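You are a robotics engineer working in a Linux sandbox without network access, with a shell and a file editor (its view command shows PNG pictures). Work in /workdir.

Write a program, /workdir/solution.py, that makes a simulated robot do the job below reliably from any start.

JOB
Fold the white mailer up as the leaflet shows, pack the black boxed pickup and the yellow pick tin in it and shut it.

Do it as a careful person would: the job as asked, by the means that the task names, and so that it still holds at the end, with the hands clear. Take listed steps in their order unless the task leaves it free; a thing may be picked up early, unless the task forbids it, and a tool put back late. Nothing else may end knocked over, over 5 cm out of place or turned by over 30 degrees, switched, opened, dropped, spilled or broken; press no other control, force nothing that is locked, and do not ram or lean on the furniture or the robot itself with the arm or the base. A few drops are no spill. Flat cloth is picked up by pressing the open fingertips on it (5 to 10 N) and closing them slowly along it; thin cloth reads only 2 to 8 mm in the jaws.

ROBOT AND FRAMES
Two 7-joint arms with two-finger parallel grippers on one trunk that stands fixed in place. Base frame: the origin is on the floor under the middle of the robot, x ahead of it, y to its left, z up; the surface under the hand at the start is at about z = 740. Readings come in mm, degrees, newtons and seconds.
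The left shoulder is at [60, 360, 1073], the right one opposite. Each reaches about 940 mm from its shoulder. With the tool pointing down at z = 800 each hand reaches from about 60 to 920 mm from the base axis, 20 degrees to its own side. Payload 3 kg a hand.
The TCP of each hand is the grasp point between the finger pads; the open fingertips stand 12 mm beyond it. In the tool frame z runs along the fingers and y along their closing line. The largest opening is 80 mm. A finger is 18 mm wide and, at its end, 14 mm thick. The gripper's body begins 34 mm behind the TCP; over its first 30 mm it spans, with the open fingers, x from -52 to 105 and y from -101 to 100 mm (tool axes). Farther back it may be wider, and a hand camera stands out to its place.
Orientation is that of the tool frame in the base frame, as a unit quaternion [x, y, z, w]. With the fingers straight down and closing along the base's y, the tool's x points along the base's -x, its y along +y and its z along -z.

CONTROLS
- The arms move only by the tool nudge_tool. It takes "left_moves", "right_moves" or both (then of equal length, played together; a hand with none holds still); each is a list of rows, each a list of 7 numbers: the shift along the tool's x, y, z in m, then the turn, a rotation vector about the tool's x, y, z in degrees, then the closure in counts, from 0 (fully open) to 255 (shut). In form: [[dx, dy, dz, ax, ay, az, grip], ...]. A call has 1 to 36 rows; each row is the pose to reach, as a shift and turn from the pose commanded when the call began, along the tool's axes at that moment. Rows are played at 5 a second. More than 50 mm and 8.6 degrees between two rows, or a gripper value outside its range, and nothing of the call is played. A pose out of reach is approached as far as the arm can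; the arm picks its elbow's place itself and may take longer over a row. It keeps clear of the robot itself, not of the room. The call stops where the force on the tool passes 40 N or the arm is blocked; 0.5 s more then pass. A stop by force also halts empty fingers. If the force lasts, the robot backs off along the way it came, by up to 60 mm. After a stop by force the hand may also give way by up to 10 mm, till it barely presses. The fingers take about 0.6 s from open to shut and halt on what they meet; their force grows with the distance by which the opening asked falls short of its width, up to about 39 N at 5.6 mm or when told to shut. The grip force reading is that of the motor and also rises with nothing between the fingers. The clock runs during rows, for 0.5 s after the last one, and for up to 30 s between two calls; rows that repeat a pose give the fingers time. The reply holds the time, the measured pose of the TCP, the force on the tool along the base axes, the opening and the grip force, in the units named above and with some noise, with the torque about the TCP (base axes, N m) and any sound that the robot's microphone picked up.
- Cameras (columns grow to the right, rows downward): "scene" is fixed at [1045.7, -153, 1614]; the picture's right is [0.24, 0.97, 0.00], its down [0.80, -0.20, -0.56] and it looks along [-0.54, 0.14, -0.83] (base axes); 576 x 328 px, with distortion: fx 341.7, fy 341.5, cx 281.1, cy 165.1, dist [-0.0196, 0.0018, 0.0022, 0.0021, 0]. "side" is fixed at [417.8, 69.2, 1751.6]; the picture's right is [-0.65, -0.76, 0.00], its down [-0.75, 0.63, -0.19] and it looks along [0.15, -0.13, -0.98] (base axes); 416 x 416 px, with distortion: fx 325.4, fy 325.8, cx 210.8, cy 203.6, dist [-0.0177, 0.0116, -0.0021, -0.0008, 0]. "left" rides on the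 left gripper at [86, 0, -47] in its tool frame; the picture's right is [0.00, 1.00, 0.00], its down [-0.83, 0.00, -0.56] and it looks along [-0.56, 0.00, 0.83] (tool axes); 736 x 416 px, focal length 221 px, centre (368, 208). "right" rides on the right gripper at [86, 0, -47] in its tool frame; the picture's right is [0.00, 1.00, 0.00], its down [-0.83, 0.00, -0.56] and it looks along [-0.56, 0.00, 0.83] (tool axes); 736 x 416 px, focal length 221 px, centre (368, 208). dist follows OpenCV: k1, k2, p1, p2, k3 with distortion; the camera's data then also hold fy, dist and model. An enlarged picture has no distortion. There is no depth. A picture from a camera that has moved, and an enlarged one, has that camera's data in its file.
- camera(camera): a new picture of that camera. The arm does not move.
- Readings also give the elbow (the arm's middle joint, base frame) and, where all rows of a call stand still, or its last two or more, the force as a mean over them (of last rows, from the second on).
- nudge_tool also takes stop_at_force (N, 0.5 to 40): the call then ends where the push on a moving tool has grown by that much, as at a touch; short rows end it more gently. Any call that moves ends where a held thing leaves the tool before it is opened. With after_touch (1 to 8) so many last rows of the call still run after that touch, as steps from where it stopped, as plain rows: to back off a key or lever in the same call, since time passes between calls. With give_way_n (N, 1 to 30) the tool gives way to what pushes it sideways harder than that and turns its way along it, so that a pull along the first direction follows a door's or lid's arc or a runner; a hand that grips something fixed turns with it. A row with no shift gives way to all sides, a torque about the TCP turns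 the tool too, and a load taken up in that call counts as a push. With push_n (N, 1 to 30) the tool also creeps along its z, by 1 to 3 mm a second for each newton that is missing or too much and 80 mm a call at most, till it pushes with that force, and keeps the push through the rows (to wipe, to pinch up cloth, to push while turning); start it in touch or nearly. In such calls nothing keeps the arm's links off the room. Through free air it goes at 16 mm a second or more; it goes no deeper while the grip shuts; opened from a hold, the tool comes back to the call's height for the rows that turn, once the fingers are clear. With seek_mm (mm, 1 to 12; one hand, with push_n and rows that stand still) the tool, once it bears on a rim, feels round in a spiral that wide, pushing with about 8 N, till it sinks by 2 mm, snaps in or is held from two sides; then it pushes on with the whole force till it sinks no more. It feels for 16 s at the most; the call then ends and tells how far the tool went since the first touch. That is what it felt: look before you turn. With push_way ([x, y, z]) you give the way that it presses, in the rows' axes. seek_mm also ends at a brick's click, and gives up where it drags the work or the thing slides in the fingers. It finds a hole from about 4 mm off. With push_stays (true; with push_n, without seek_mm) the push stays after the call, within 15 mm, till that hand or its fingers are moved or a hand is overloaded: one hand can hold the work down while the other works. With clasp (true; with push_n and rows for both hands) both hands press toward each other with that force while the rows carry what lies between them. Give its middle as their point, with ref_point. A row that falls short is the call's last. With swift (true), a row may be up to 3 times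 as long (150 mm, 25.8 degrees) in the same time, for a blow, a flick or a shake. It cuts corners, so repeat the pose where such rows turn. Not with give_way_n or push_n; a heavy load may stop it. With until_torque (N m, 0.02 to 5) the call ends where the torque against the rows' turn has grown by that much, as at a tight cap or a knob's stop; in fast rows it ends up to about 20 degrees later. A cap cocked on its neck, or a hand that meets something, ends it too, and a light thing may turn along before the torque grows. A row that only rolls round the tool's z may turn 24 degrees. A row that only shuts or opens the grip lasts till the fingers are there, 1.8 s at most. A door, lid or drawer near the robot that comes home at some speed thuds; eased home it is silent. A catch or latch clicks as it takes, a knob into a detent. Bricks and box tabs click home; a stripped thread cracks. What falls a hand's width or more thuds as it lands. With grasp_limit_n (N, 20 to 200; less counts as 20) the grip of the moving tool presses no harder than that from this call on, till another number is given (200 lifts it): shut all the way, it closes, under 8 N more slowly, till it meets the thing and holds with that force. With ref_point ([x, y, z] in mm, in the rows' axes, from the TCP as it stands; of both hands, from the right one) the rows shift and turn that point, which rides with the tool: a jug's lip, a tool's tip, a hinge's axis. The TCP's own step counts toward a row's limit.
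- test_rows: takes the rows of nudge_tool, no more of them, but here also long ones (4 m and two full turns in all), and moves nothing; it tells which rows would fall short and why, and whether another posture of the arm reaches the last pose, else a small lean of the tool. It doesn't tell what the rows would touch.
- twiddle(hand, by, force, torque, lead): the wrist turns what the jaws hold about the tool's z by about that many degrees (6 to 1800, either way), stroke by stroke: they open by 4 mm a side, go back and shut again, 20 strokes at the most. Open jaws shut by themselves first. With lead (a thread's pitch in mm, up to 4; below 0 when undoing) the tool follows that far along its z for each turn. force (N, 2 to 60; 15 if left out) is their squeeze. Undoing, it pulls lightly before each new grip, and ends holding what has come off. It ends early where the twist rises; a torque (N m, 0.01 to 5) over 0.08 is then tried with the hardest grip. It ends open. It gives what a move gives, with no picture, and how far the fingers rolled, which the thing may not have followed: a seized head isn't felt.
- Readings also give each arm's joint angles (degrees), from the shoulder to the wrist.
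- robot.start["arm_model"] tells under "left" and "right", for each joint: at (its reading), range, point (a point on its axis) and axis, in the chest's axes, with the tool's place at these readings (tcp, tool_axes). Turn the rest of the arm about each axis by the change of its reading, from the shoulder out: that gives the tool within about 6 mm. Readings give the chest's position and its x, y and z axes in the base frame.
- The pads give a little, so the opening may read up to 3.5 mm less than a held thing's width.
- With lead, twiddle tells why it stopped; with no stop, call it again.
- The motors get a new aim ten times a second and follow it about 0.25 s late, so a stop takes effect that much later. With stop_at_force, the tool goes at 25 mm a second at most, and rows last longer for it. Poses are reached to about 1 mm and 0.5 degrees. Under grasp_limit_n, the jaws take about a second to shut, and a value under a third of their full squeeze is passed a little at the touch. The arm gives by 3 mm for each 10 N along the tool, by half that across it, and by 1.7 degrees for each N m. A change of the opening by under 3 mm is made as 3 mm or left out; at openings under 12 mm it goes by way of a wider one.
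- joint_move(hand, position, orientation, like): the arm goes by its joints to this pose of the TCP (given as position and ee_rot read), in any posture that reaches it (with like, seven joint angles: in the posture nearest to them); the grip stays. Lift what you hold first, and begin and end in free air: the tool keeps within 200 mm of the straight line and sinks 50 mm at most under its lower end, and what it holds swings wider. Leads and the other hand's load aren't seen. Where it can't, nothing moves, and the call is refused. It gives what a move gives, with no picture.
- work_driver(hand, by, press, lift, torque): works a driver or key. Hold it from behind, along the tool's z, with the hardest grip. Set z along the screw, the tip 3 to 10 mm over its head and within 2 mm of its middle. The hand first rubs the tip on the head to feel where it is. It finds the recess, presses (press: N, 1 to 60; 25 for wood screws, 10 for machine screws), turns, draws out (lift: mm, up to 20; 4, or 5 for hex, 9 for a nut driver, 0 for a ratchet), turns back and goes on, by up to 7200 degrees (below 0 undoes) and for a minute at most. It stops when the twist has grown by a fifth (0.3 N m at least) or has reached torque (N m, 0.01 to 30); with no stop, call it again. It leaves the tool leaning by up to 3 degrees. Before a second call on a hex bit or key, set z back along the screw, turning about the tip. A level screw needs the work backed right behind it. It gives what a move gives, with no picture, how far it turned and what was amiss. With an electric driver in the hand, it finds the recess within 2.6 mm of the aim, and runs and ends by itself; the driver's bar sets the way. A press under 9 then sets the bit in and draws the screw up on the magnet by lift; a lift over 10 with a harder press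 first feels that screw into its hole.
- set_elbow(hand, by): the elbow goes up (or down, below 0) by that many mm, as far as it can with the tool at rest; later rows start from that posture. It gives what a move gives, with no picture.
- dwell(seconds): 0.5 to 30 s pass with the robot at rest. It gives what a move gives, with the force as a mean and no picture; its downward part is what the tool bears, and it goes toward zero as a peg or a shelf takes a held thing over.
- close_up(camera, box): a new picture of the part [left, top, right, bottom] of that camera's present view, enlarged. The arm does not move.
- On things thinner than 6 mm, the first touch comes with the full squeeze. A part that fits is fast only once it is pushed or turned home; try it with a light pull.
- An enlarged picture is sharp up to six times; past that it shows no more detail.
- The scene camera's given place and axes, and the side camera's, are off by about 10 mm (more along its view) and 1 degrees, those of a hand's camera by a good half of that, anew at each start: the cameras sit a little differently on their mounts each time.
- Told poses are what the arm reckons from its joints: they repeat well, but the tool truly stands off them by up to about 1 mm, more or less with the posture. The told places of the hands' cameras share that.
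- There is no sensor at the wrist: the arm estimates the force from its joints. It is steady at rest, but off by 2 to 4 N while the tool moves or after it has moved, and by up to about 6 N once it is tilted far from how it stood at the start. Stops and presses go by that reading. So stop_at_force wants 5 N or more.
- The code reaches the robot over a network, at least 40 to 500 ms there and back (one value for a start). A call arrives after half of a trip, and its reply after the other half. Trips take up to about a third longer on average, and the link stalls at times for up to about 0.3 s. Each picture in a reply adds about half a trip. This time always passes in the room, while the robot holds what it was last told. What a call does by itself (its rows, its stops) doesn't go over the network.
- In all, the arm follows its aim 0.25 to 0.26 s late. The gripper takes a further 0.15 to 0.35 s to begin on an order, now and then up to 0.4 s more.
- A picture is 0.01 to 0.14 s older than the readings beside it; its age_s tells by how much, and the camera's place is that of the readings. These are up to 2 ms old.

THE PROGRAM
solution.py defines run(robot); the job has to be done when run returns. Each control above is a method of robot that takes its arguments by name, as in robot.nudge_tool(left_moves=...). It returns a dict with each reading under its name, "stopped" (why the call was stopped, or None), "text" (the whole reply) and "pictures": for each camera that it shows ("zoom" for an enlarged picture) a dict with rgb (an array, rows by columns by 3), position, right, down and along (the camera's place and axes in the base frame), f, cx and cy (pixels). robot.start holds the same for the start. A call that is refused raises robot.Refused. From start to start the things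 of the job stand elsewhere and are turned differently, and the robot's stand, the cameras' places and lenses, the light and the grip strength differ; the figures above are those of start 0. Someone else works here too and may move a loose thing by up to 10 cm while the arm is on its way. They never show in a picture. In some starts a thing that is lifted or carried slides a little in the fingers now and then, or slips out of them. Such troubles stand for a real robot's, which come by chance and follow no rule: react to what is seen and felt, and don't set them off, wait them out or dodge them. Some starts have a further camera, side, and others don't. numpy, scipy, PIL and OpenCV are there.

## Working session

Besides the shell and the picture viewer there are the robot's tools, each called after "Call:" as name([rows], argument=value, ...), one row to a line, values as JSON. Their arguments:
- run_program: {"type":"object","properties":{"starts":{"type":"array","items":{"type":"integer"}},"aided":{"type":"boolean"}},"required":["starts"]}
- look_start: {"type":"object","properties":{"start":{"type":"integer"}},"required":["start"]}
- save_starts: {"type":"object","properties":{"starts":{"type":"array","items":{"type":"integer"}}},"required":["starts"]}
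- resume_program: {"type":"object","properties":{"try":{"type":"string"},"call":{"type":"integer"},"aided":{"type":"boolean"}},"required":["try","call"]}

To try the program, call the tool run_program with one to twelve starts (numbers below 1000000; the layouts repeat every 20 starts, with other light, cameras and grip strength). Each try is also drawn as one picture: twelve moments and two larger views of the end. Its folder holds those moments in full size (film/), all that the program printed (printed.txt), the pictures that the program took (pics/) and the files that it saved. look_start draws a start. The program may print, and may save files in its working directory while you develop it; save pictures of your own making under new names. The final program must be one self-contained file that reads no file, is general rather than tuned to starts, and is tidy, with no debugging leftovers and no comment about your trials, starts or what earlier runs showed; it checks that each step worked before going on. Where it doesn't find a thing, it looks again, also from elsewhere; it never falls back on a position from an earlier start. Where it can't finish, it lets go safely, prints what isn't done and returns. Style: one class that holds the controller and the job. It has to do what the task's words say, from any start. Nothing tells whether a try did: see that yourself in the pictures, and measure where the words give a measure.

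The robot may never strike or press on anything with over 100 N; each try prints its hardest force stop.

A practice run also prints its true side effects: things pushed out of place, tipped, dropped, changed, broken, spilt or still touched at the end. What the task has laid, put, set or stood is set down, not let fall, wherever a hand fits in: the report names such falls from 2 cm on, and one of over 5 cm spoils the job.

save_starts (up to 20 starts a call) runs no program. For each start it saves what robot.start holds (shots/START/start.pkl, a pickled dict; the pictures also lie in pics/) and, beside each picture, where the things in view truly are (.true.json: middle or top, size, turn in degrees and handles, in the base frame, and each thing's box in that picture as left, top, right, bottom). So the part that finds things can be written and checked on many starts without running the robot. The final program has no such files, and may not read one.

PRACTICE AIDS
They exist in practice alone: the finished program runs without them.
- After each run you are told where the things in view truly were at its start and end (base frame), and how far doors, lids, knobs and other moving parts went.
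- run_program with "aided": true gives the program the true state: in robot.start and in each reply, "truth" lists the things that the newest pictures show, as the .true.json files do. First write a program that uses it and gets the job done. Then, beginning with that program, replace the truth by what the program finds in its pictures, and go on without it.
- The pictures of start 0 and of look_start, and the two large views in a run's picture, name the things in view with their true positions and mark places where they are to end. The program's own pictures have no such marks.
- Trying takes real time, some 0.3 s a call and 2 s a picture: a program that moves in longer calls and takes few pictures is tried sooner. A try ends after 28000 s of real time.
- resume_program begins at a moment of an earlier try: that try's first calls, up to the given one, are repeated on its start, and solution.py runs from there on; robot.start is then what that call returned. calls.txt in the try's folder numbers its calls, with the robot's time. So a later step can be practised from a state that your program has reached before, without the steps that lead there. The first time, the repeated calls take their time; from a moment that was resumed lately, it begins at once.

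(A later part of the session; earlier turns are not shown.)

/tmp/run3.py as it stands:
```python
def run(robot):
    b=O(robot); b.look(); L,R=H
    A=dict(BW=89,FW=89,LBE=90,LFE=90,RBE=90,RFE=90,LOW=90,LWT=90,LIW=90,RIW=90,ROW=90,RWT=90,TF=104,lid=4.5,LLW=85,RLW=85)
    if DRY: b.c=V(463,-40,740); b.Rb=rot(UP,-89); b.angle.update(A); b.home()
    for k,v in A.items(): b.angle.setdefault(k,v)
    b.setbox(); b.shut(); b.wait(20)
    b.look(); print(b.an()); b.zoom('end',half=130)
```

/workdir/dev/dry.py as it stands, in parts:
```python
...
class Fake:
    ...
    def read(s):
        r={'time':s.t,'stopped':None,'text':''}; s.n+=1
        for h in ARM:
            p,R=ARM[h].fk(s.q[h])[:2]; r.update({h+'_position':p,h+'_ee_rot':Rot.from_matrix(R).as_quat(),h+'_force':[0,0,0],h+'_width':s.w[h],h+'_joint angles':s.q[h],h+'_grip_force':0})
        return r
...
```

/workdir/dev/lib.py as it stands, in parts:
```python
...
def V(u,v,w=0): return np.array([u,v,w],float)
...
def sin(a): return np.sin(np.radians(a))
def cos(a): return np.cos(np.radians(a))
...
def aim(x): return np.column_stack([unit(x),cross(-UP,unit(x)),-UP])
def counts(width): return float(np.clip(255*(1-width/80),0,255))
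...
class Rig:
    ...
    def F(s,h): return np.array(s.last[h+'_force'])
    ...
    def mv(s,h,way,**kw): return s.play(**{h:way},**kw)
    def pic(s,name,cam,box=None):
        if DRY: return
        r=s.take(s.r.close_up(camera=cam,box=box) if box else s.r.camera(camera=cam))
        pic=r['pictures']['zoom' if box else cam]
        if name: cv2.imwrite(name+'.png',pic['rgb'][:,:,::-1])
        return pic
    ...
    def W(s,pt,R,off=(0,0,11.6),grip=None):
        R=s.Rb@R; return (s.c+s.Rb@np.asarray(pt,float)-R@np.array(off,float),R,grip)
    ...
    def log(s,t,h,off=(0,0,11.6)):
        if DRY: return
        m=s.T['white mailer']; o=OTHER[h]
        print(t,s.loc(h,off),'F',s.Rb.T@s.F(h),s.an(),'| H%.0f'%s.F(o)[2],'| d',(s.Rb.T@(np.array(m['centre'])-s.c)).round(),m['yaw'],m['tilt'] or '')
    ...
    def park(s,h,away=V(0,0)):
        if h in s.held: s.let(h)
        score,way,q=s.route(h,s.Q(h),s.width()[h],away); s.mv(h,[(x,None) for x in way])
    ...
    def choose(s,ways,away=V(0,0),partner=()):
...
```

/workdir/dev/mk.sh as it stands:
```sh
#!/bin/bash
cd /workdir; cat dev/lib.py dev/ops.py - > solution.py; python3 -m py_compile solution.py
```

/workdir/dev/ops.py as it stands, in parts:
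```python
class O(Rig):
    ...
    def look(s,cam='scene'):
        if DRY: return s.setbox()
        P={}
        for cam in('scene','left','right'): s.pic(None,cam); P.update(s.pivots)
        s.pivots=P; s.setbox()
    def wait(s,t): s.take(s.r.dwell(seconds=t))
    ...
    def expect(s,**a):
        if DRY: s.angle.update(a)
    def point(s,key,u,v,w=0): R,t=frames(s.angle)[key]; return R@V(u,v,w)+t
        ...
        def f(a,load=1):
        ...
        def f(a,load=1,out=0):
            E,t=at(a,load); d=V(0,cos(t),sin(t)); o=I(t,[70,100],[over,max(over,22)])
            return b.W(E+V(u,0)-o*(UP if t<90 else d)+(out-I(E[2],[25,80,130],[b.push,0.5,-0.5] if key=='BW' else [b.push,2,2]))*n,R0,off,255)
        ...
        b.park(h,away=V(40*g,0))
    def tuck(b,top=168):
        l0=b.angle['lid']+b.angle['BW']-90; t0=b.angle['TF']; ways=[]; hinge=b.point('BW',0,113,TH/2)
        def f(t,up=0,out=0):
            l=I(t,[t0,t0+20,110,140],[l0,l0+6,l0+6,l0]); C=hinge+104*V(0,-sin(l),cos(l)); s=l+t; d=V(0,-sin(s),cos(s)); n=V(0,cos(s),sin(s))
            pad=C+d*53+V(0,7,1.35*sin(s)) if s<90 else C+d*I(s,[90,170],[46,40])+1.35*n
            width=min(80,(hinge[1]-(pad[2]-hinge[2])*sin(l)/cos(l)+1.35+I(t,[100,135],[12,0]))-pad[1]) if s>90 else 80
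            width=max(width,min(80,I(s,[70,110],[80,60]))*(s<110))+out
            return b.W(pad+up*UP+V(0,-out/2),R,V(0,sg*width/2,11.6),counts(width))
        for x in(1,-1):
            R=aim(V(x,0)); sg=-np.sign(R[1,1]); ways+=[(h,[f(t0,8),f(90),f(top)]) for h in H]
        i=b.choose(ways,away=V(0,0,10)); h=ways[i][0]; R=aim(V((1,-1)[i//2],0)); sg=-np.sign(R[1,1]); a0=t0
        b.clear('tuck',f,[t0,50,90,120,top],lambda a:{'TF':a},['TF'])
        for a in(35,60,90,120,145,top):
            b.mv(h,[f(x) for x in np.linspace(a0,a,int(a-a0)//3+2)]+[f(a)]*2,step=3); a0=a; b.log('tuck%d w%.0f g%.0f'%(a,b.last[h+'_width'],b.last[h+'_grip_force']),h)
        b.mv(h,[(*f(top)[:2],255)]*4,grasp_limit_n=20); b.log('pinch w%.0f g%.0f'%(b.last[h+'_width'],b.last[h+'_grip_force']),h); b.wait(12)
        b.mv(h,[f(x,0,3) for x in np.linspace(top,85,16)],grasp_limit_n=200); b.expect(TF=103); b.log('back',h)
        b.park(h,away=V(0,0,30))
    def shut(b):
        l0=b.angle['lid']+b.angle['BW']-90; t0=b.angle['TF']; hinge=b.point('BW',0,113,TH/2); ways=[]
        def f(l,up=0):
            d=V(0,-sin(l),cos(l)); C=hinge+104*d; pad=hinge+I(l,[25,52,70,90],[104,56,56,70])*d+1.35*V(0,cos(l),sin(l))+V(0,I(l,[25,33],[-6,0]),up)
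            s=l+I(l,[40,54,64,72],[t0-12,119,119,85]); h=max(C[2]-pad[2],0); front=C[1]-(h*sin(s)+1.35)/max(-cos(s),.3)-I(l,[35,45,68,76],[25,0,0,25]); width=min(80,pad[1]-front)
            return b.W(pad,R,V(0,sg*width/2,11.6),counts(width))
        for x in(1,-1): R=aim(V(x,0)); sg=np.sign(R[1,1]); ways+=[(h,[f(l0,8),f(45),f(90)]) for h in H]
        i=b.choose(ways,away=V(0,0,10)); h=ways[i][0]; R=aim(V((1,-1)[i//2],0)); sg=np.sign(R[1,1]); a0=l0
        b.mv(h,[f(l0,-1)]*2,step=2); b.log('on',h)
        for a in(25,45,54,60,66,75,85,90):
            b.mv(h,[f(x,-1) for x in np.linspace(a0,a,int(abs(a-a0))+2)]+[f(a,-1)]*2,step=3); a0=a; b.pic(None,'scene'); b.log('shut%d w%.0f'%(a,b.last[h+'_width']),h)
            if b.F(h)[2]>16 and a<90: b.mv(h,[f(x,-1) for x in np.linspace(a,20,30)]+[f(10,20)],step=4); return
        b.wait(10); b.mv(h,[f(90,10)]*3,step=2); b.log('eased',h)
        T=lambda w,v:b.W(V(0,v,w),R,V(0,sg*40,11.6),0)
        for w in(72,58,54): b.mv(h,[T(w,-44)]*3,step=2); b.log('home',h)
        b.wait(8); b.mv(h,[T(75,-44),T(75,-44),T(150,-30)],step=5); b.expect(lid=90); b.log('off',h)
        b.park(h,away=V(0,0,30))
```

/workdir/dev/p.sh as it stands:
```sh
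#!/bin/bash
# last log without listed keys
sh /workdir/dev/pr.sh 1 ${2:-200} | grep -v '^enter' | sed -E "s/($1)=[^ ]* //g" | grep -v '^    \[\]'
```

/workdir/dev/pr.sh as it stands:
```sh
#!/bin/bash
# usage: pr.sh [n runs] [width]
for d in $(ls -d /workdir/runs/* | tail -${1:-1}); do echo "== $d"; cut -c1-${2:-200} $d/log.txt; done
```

```bash
cd /workdir && sh dev/p.sh 'L[FB]E|[LR]OW|[LR]WT|[LR]IW|R[FB]E' 230
```

```text
== /workdir/runs/085_start6
on [ -0.   27.4 164.2] F [ 1.2 -1.3  3. ] BW=90 FW=90 LLW=85 RLW=87 TF=104 lid=4.7 | H1 | d [-0. -0.  1.] -89.0 
shut25 w25 [  0.1  -6.4 155.6] F [-0.4  0.2  5. ] BW=91 FW=90 LLW=85 RLW=87 TF=104 lid=22 | H1 | d [-0. -0.  1.] -89.0 
shut45 w43 [ -0.3 -15.3 110.1] F [-1.6 -1.   4. ] BW=91 FW=90 LLW=88 RLW=88 TF=103 lid=60 | H1 | d [-4. 50.  2.] -84.0 
shut54 w46 [ -1.1 -10.5 103.6] F [ 1.8 -5.4 26.9] BW=84 FW=84 LLW=88 RLW=88 TF=86 lid=70 | H1 | d [-4. 50.  1.] -85.0 
BW=90 FW=89 LLW=87 RLW=87 TF=100 lid=39
```

```bash
cd /workdir
tail -1 runs/085_start6/calls.txt; python3 - <<'EOF'
s=open('dev/ops.py').read()
s=s.replace("pad=hinge+I(l,[25,52,70,90],[104,56,56,70])*d+1.35*V(0,cos(l),sin(l))+V(0,I(l,[25,33],[-6,0]),up)","pad=hinge+58*d+1.35*V(0,cos(l),sin(l))+V(0,0,up)")
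s=s.replace("I(l,[35,45,68,76],[25,0,0,25])","I(l,[35,45,68,76],[8,0,0,25])").replace("for a in(25,45,54,60,66,75,85,90)","for a in(45,54,60,66,75,85,90)").replace("np.linspace(a,20,30)]+[f(10,20)]","np.linspace(a,30,30)]+[f(30,40)]")
open('dev/ops.py','w').write(s)
EOF
sh dev/mk.sh < /tmp/run3.py
```

```text
471 1093.2 s close_up
```

Call:
resume_program(try="085_start6", call=470, aided=true)

```text
start 6: the program ran to its end; ended at 1185 s after 34 calls; force stops 0; side effects: none; picture: runs/086_start6/film.png
truly, at the start (base frame, mm): white mailer middle [446.0, -60.0, 741.0], turned -70.0 degrees; black boxed pickup middle [505.0, 352.0, 749.0], turned -18.0 degrees; white mailer inside top [450.0, -59.0, 743.0], turned -70.0 degrees; yellow pick tin middle [467.0, -352.0, 748.0], turned -100.0 degrees; white mailer right inner wall middle [510.0, -232.0, 741.0], turned to 0.0 degrees (shut 90.0, open 0.0); white mailer right wall top middle [498.0, -202.0, 741.0], turned to 0.0 degrees (shut 90.0, open 0.0); white mailer left lid wing middle [568.0, 89.0, 741.0], turned to 0.0 degrees (shut 90.0, open 0.0); white mailer right outer wall middle [487.0, -171.0, 741.0], turned to -0.0 degrees (shut 90.0, open 0.0); white mailer right back ear middle [561.0, -134.0, 741.0], turned to 0.0 degrees (shut 90.0, open 0.0); white mailer left back ear middle [486.0, 70.0, 741.0], turned to 0.0 degrees (shut 90.0, open 0.0); white mailer right front ear middle [407.0, -191.0, 741.0], turned to -0.0 degrees (shut 90.0, open 0.0); white mailer lid middle [602.0, -3.0, 741.0], turned to -0.0 degrees (shut 90.0, open 0.0); white mailer tuck flap middle [675.0, 24.0, 741.0], turned to -0.0 degrees (shut 90.0, open 0.0); white mailer right lid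 wing middle [636.0, -96.0, 741.0], turned to 0.0 degrees (shut 90.0, open 0.0); white mailer back wall middle [525.0, -31.0, 741.0], turned to -0.0 degrees (shut 90.0, open 0.0); white mailer left outer wall middle [406.0, 50.0, 741.0], turned to -0.0 degrees (shut 90.0, open 0.0)
truly, at the end (base frame, mm): white mailer middle [461.0, -46.0, 741.0], turned -87.0 degrees; black boxed pickup middle [462.0, -13.0, 752.0], turned 3.0 degrees; white mailer inside top [465.0, -46.0, 743.0], turned -87.0 degrees; yellow pick tin middle [453.0, -71.0, 751.0], turned -98.0 degrees; white mailer right wall top middle [466.0, -131.0, 801.0], turned to 87.1 degrees (shut 90.0, open 0.0); white mailer right outer wall middle [466.0, -134.0, 771.0], turned to 89.5 degrees (shut 90.0, open 0.0); white mailer left wall top middle [457.0, 39.0, 801.0], turned to 88.4 degrees (shut 90.0, open 0.0); white mailer right inner wall middle [466.0, -127.0, 772.0], turned to 92.2 degrees (shut 90.0, open 0.0); white mailer right lid wing middle [467.0, -123.0, 777.0], turned to 89.0 degrees (shut 90.0, open 0.0); white mailer left outer wall middle [456.0, 43.0, 771.0], turned to 89.5 degrees (shut 90.0, open 0.0); white mailer left inner wall middle [457.0, 35.0, 772.0], turned to 90.9 degrees (shut 90.0, open 0.0); white mailer left lid wing middle [458.0, 31.0, 777.0], turned to 89.0 degrees (shut 90.0, open 0.0); white mailer right front ear middle [436.0, -133.0, 770.0], turned to 89.5 degrees (shut 90.0, open 0.0); white mailer back wall middle [515.0, -43.0, 771.0], turned to 91.3 degrees (shut 90.0, open 0.0); white mailer lid middle [462.0, -46.0, 798.0], turned to 91.3 degrees (shut 90.0, open 0.0); mailer leaflet middle [832.0, -53.0, 873.0], turned -85.0 degrees
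truly, parts that move: white mailer right inner wall turns from 90 (shut) to 0 (open) degrees: 0 at the start, 0 to 92.2 on the way, 92.2 at the end; white mailer right wall top turns from 90 (shut) to 0 (open) degrees: 0 at the start, 0 to 87.3 on the way, 87.1 at the end; white mailer left lid wing turns from 90 (shut) to 0 (open) degrees: 0 at the start, 0 to 89 on the way, 89 at the end; white mailer right outer wall turns from 90 (shut) to 0 (open) degrees: -0 at the start, -0 to 89.5 on the way, 89.5 at the end; white mailer right back ear turns from 90 (shut) to 0 (open) degrees: 0 at the start, 0 to 0 on the way, 0 at the end; white mailer left back ear turns from 90 (shut) to 0 (open) degrees: 0 at the start, 0 to 0 on the way, 0 at the end; white mailer right front ear turns from 90 (shut) to 0 (open) degrees: -0 at the start, -0 to 89.5 on the way, 89.5 at the end; white mailer lid turns from 90 (shut) to 0 (open) degrees: -0 at the start, -0 to 91.5 on the way, 91.3 at the end
```

```bash
cd /workdir && sh dev/p.sh 'L[FB]E|[LR]OW|[LR]WT|[LR]IW|R[FB]E' 230
```

```text
== /workdir/runs/086_start6
on [ -0.1 -21.8 105.6] F [-1.4 -0.9  0.1] BW=90 FW=89 LLW=87 RLW=87 TF=100 lid=39 | H0 | d [-0. -0.  1.] -85.0 
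shut45 w59 [ -0.1 -16.2 101.2] F [-0.2 -0.2  0.5] BW=90 FW=89 LLW=87 RLW=88 TF=105 lid=42 | H1 | d [-0. -4.  1.] -85.0 
shut54 w43 [ -0.1 -13.9  95.4] F [-0.7 -0.7  2.6] BW=91 FW=89 LLW=88 RLW=88 TF=128 lid=47 | H0 | d [-1. -7.  1.] -85.0 
shut60 w43 [ -0.1 -16.5  90.5] F [-1.   0.1  2.4] BW=91 FW=89 LLW=88 RLW=88 TF=138 lid=50 | H0 | d [  0. -10.   1.] -85.0 
shut66 w47 [ -0.5 -21.3  86.2] F [-1.2 -0.1  6.3] BW=91 FW=89 LLW=88 RLW=88 TF=132 lid=56 | H0 | d [ -1. -10.   1.] -85.0 
shut75 w73 [ -0.  -38.5  76.7] F [-0.7 -1.1  2.4] BW=91 FW=89 LLW=88 RLW=88 TF=105 lid=65 | H-0 | d [ -1. -17.   1.] -86.0 
shut85 w73 [ -0.3 -41.2  67.2] F [-0.6 -2.7  4.1] BW=91 FW=89 LLW=89 RLW=89 TF=103 lid=79 | H-0 | d [ -1. -18.   1.] -86.0 
shut90 w73 [ -0.2 -41.2  62. ] F [-1.7 -3.1  4.8] BW=91 FW=89 LLW=89 RLW=89 TF=100 lid=86 | H-0 | d [ -1. -17.   1.] -86.0 
eased [  0.1 -40.5  71.8] F [ 0.3 -1.1 -0.3] BW=91 FW=89 LLW=88 RLW=88 TF=102 lid=73 | H0 | d [ -1. -18.   1.] -86.0 
home [  0.  -83.7  72.4] F [-0.9 -0.3  1.9] BW=91 FW=90 LLW=88 RLW=89 TF=103 lid=73 | H-0 | d [  0. -55.   1.] -87.0 
home [ -0.4 -84.4  59.2] F [ 0.7 -2.1  3.3] BW=91 FW=89 LLW=89 RLW=89 TF=98 lid=90 | H-0 | d [  0. -55.   1.] -87.0 
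home [ -0.3 -84.3  58.1] F [ 0.4 -4.6  9. ] BW=91 FW=89 LLW=89 RLW=89 TF=96 lid=92 | H-0 | d [  0. -55.   1.] -87.0 
off [ -0.4 -70.2 149.9] F [-0.9 -0.9 -0.4] BW=91 FW=89 LLW=89 RLW=89 TF=96 lid=91 | H-1 | d [  0. -55.   1.] -87.0 
BW=91 FW=89 LLW=89 RLW=89 TF=96 lid=91
```

```bash
cd /workdir
grep -n joint_move runs/084_start6/calls.txt | tail -2; python3 - <<'EOF'
s=open('dev/ops.py').read()
a=s.index("    def tuck(b,top=168):")
s=s[:a]+'''    def shut(b):
        l0=b.angle['lid']+b.angle['BW']-90; t0=b.angle['TF']; hinge=b.point('BW',0,113,TH/2); ways=[]
        K=np.array([(l0,t0),(l0+6,t0+20),(l0+6,105),(l0+12,124),(46,124),(60,114),(70,106),(76,96),(90,80)])
        def f(k,up=0):
            l,t=I(k,range(len(K)),K[:,0]),I(k,range(len(K)),K[:,1]); C=hinge+104*V(0,-sin(l),cos(l)); s=l+t; d=V(0,-sin(s),cos(s)); n=V(0,cos(s),sin(s)); width=80
            if s<90: pad=C+d*53+V(0,7,1.35*sin(s))
            elif l<70:
                r=min(46,43/max(-cos(s),.1),75/(sin(s)-cos(s)*sin(l)/cos(l))); pad=C+d*r+1.35*n
                width=min(80,C[1]+(C[2]-pad[2])*sin(l)/cos(l)+1.35/cos(l)+I(t,[90,115],[25,0])*(l<30)-pad[1])
            else: pad=hinge+26*V(0,-sin(l),cos(l))+1.35*V(0,cos(l),sin(l))-V(0,80)
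            return b.W(pad+up*UP,R,V(0,sg*width/2,11.6),counts(width))
        for x in(1,-1): R=aim(V(x,0)); sg=-np.sign(R[1,1]); ways+=[(h,[f(0,8),f(2),f(4),f(8)]) for h in H]
        i=b.choose(ways,away=V(0,0,10)); h=ways[i][0]; R=aim(V((1,-1)[i//2],0)); sg=-np.sign(R[1,1]); a0=0
        for a in(2,3,3.5,4,4.5,5,5.5,6,7,8):
            b.mv(h,[f(x) for x in np.linspace(a0,a,int((a-a0)*16)+1)]+[f(a)]*2,step=3); a0=a; b.pic(None,'scene'); b.log('shut%.1f w%.0f g%.0f'%(a,b.last[h+'_width'],b.last[h+'_grip_force']),h)
            if b.F(h)[2]>22 and a<8: b.mv(h,[f(x) for x in np.linspace(a,3.5,20)]+[f(3.5,70)],step=4); return
        b.wait(6); b.mv(h,[f(8,10),f(8,70)],step=4); b.wait(5); b.look(); b.log('off',h)
        T=lambda w:b.W(V(0,-30,w),R,grip=255); top=b.point('lid',0,217)[2]
        b.mv(h,[T(top+30),T(top+5)]); b.mv(h,[T(57)],step=1.5,stop_at_force=7); b.log('home',h)
        b.wait(6); b.mv(h,[T(75),T(150)],step=5); b.expect(lid=90); b.log('off',h)
        b.park(h,away=V(0,0,30))
'''
open('dev/ops.py','w').write(s)
EOF
sed -i 's/TF=104/TF=18/' /tmp/run3.py; sh dev/mk.sh < /tmp/run3.py; N=99 python3 dev/dry.py 6
```

```text
437:437 992.4 s joint_move
452:452 1041.5 s joint_move
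6 t=86 calls=27 
   enter 1 right mark 43 slack 41 sw 23 
   BW=89 FW=89 LBE=90 LFE=90 LIW=90 LLW=85 LOW=90 LWT=90 RBE=90 RFE=90 RIW=90 RLW=85 ROW=90 RWT=90 TF=18 lid=90 2
```

```bash
cd /workdir; wc -l dev/*.py
```

```text
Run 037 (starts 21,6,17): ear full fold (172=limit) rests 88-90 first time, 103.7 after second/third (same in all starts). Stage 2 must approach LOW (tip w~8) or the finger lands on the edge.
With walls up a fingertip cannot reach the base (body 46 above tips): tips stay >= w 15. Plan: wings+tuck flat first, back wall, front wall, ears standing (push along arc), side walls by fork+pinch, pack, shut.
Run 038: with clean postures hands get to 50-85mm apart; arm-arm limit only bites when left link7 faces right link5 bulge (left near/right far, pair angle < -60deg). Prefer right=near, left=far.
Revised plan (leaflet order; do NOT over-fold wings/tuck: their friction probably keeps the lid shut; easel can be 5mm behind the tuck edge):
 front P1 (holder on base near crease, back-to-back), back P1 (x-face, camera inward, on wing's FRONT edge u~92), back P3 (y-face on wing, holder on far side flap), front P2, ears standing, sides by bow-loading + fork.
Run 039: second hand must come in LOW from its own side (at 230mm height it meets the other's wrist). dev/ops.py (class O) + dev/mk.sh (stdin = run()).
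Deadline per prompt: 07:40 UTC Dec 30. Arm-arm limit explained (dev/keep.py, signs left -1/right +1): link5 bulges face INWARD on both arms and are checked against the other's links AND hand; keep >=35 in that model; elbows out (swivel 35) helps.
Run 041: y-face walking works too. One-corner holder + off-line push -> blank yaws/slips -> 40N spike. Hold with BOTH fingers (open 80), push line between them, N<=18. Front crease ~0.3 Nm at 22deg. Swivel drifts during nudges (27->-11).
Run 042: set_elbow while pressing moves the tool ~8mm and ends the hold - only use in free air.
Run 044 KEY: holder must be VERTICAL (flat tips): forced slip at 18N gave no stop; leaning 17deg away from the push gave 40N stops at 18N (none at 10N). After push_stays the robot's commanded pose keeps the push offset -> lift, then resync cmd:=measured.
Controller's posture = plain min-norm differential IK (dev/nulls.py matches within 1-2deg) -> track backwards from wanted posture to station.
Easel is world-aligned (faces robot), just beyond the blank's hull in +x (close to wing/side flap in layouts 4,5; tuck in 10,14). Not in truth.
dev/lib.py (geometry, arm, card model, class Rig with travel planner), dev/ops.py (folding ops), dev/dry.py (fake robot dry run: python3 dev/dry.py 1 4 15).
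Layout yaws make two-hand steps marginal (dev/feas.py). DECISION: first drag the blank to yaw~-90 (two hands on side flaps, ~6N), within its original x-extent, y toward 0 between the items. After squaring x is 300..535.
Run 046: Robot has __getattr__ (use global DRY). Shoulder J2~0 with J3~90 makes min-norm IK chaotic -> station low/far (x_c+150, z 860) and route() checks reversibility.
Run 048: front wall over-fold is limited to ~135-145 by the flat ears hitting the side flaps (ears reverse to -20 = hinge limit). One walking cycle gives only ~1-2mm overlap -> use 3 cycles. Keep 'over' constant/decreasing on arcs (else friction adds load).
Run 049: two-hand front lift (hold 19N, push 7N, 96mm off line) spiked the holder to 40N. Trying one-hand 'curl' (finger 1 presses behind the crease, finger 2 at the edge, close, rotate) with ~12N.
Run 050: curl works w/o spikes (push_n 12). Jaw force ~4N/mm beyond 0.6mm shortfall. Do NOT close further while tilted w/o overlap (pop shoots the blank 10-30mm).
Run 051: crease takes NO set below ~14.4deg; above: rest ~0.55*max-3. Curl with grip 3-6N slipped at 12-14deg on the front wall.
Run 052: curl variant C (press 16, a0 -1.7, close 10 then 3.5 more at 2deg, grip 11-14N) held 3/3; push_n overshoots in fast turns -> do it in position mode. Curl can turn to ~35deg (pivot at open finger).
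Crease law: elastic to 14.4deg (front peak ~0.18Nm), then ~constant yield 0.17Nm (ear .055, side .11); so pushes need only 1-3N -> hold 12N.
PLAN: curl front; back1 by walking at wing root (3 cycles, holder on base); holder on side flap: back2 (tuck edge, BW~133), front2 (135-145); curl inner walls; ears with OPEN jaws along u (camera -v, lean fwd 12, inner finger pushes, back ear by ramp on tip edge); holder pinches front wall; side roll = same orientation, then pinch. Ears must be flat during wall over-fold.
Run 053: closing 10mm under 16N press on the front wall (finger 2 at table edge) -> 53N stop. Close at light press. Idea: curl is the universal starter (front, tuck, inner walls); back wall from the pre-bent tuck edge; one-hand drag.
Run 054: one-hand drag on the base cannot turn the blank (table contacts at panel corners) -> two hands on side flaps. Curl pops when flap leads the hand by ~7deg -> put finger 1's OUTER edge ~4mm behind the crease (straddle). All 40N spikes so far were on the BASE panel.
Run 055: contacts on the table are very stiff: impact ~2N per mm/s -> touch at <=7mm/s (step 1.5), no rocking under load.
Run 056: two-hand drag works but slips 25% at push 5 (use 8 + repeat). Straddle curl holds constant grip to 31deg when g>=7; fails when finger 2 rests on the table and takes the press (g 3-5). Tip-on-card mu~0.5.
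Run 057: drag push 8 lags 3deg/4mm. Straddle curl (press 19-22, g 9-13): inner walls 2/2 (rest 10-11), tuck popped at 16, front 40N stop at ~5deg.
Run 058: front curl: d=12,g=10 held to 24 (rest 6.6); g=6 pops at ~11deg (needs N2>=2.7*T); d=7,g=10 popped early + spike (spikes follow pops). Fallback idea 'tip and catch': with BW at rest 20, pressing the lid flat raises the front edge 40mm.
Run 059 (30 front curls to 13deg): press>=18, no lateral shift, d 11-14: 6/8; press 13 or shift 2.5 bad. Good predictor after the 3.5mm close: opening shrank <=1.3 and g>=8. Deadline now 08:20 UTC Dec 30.
  159 dev/base.py
   11 dev/cam.py
   29 dev/dry.py
   12 dev/drysum.py
   38 dev/feas.py
   18 dev/fitk.py
   29 dev/glitch.py
   31 dev/keep.py
   23 dev/keep2.py
   17 dev/kin.py
  320 dev/lib.py
   23 dev/nulls.py
  264 dev/ops.py
   23 dev/rect.py
   12 dev/room.py
 1009 total
```

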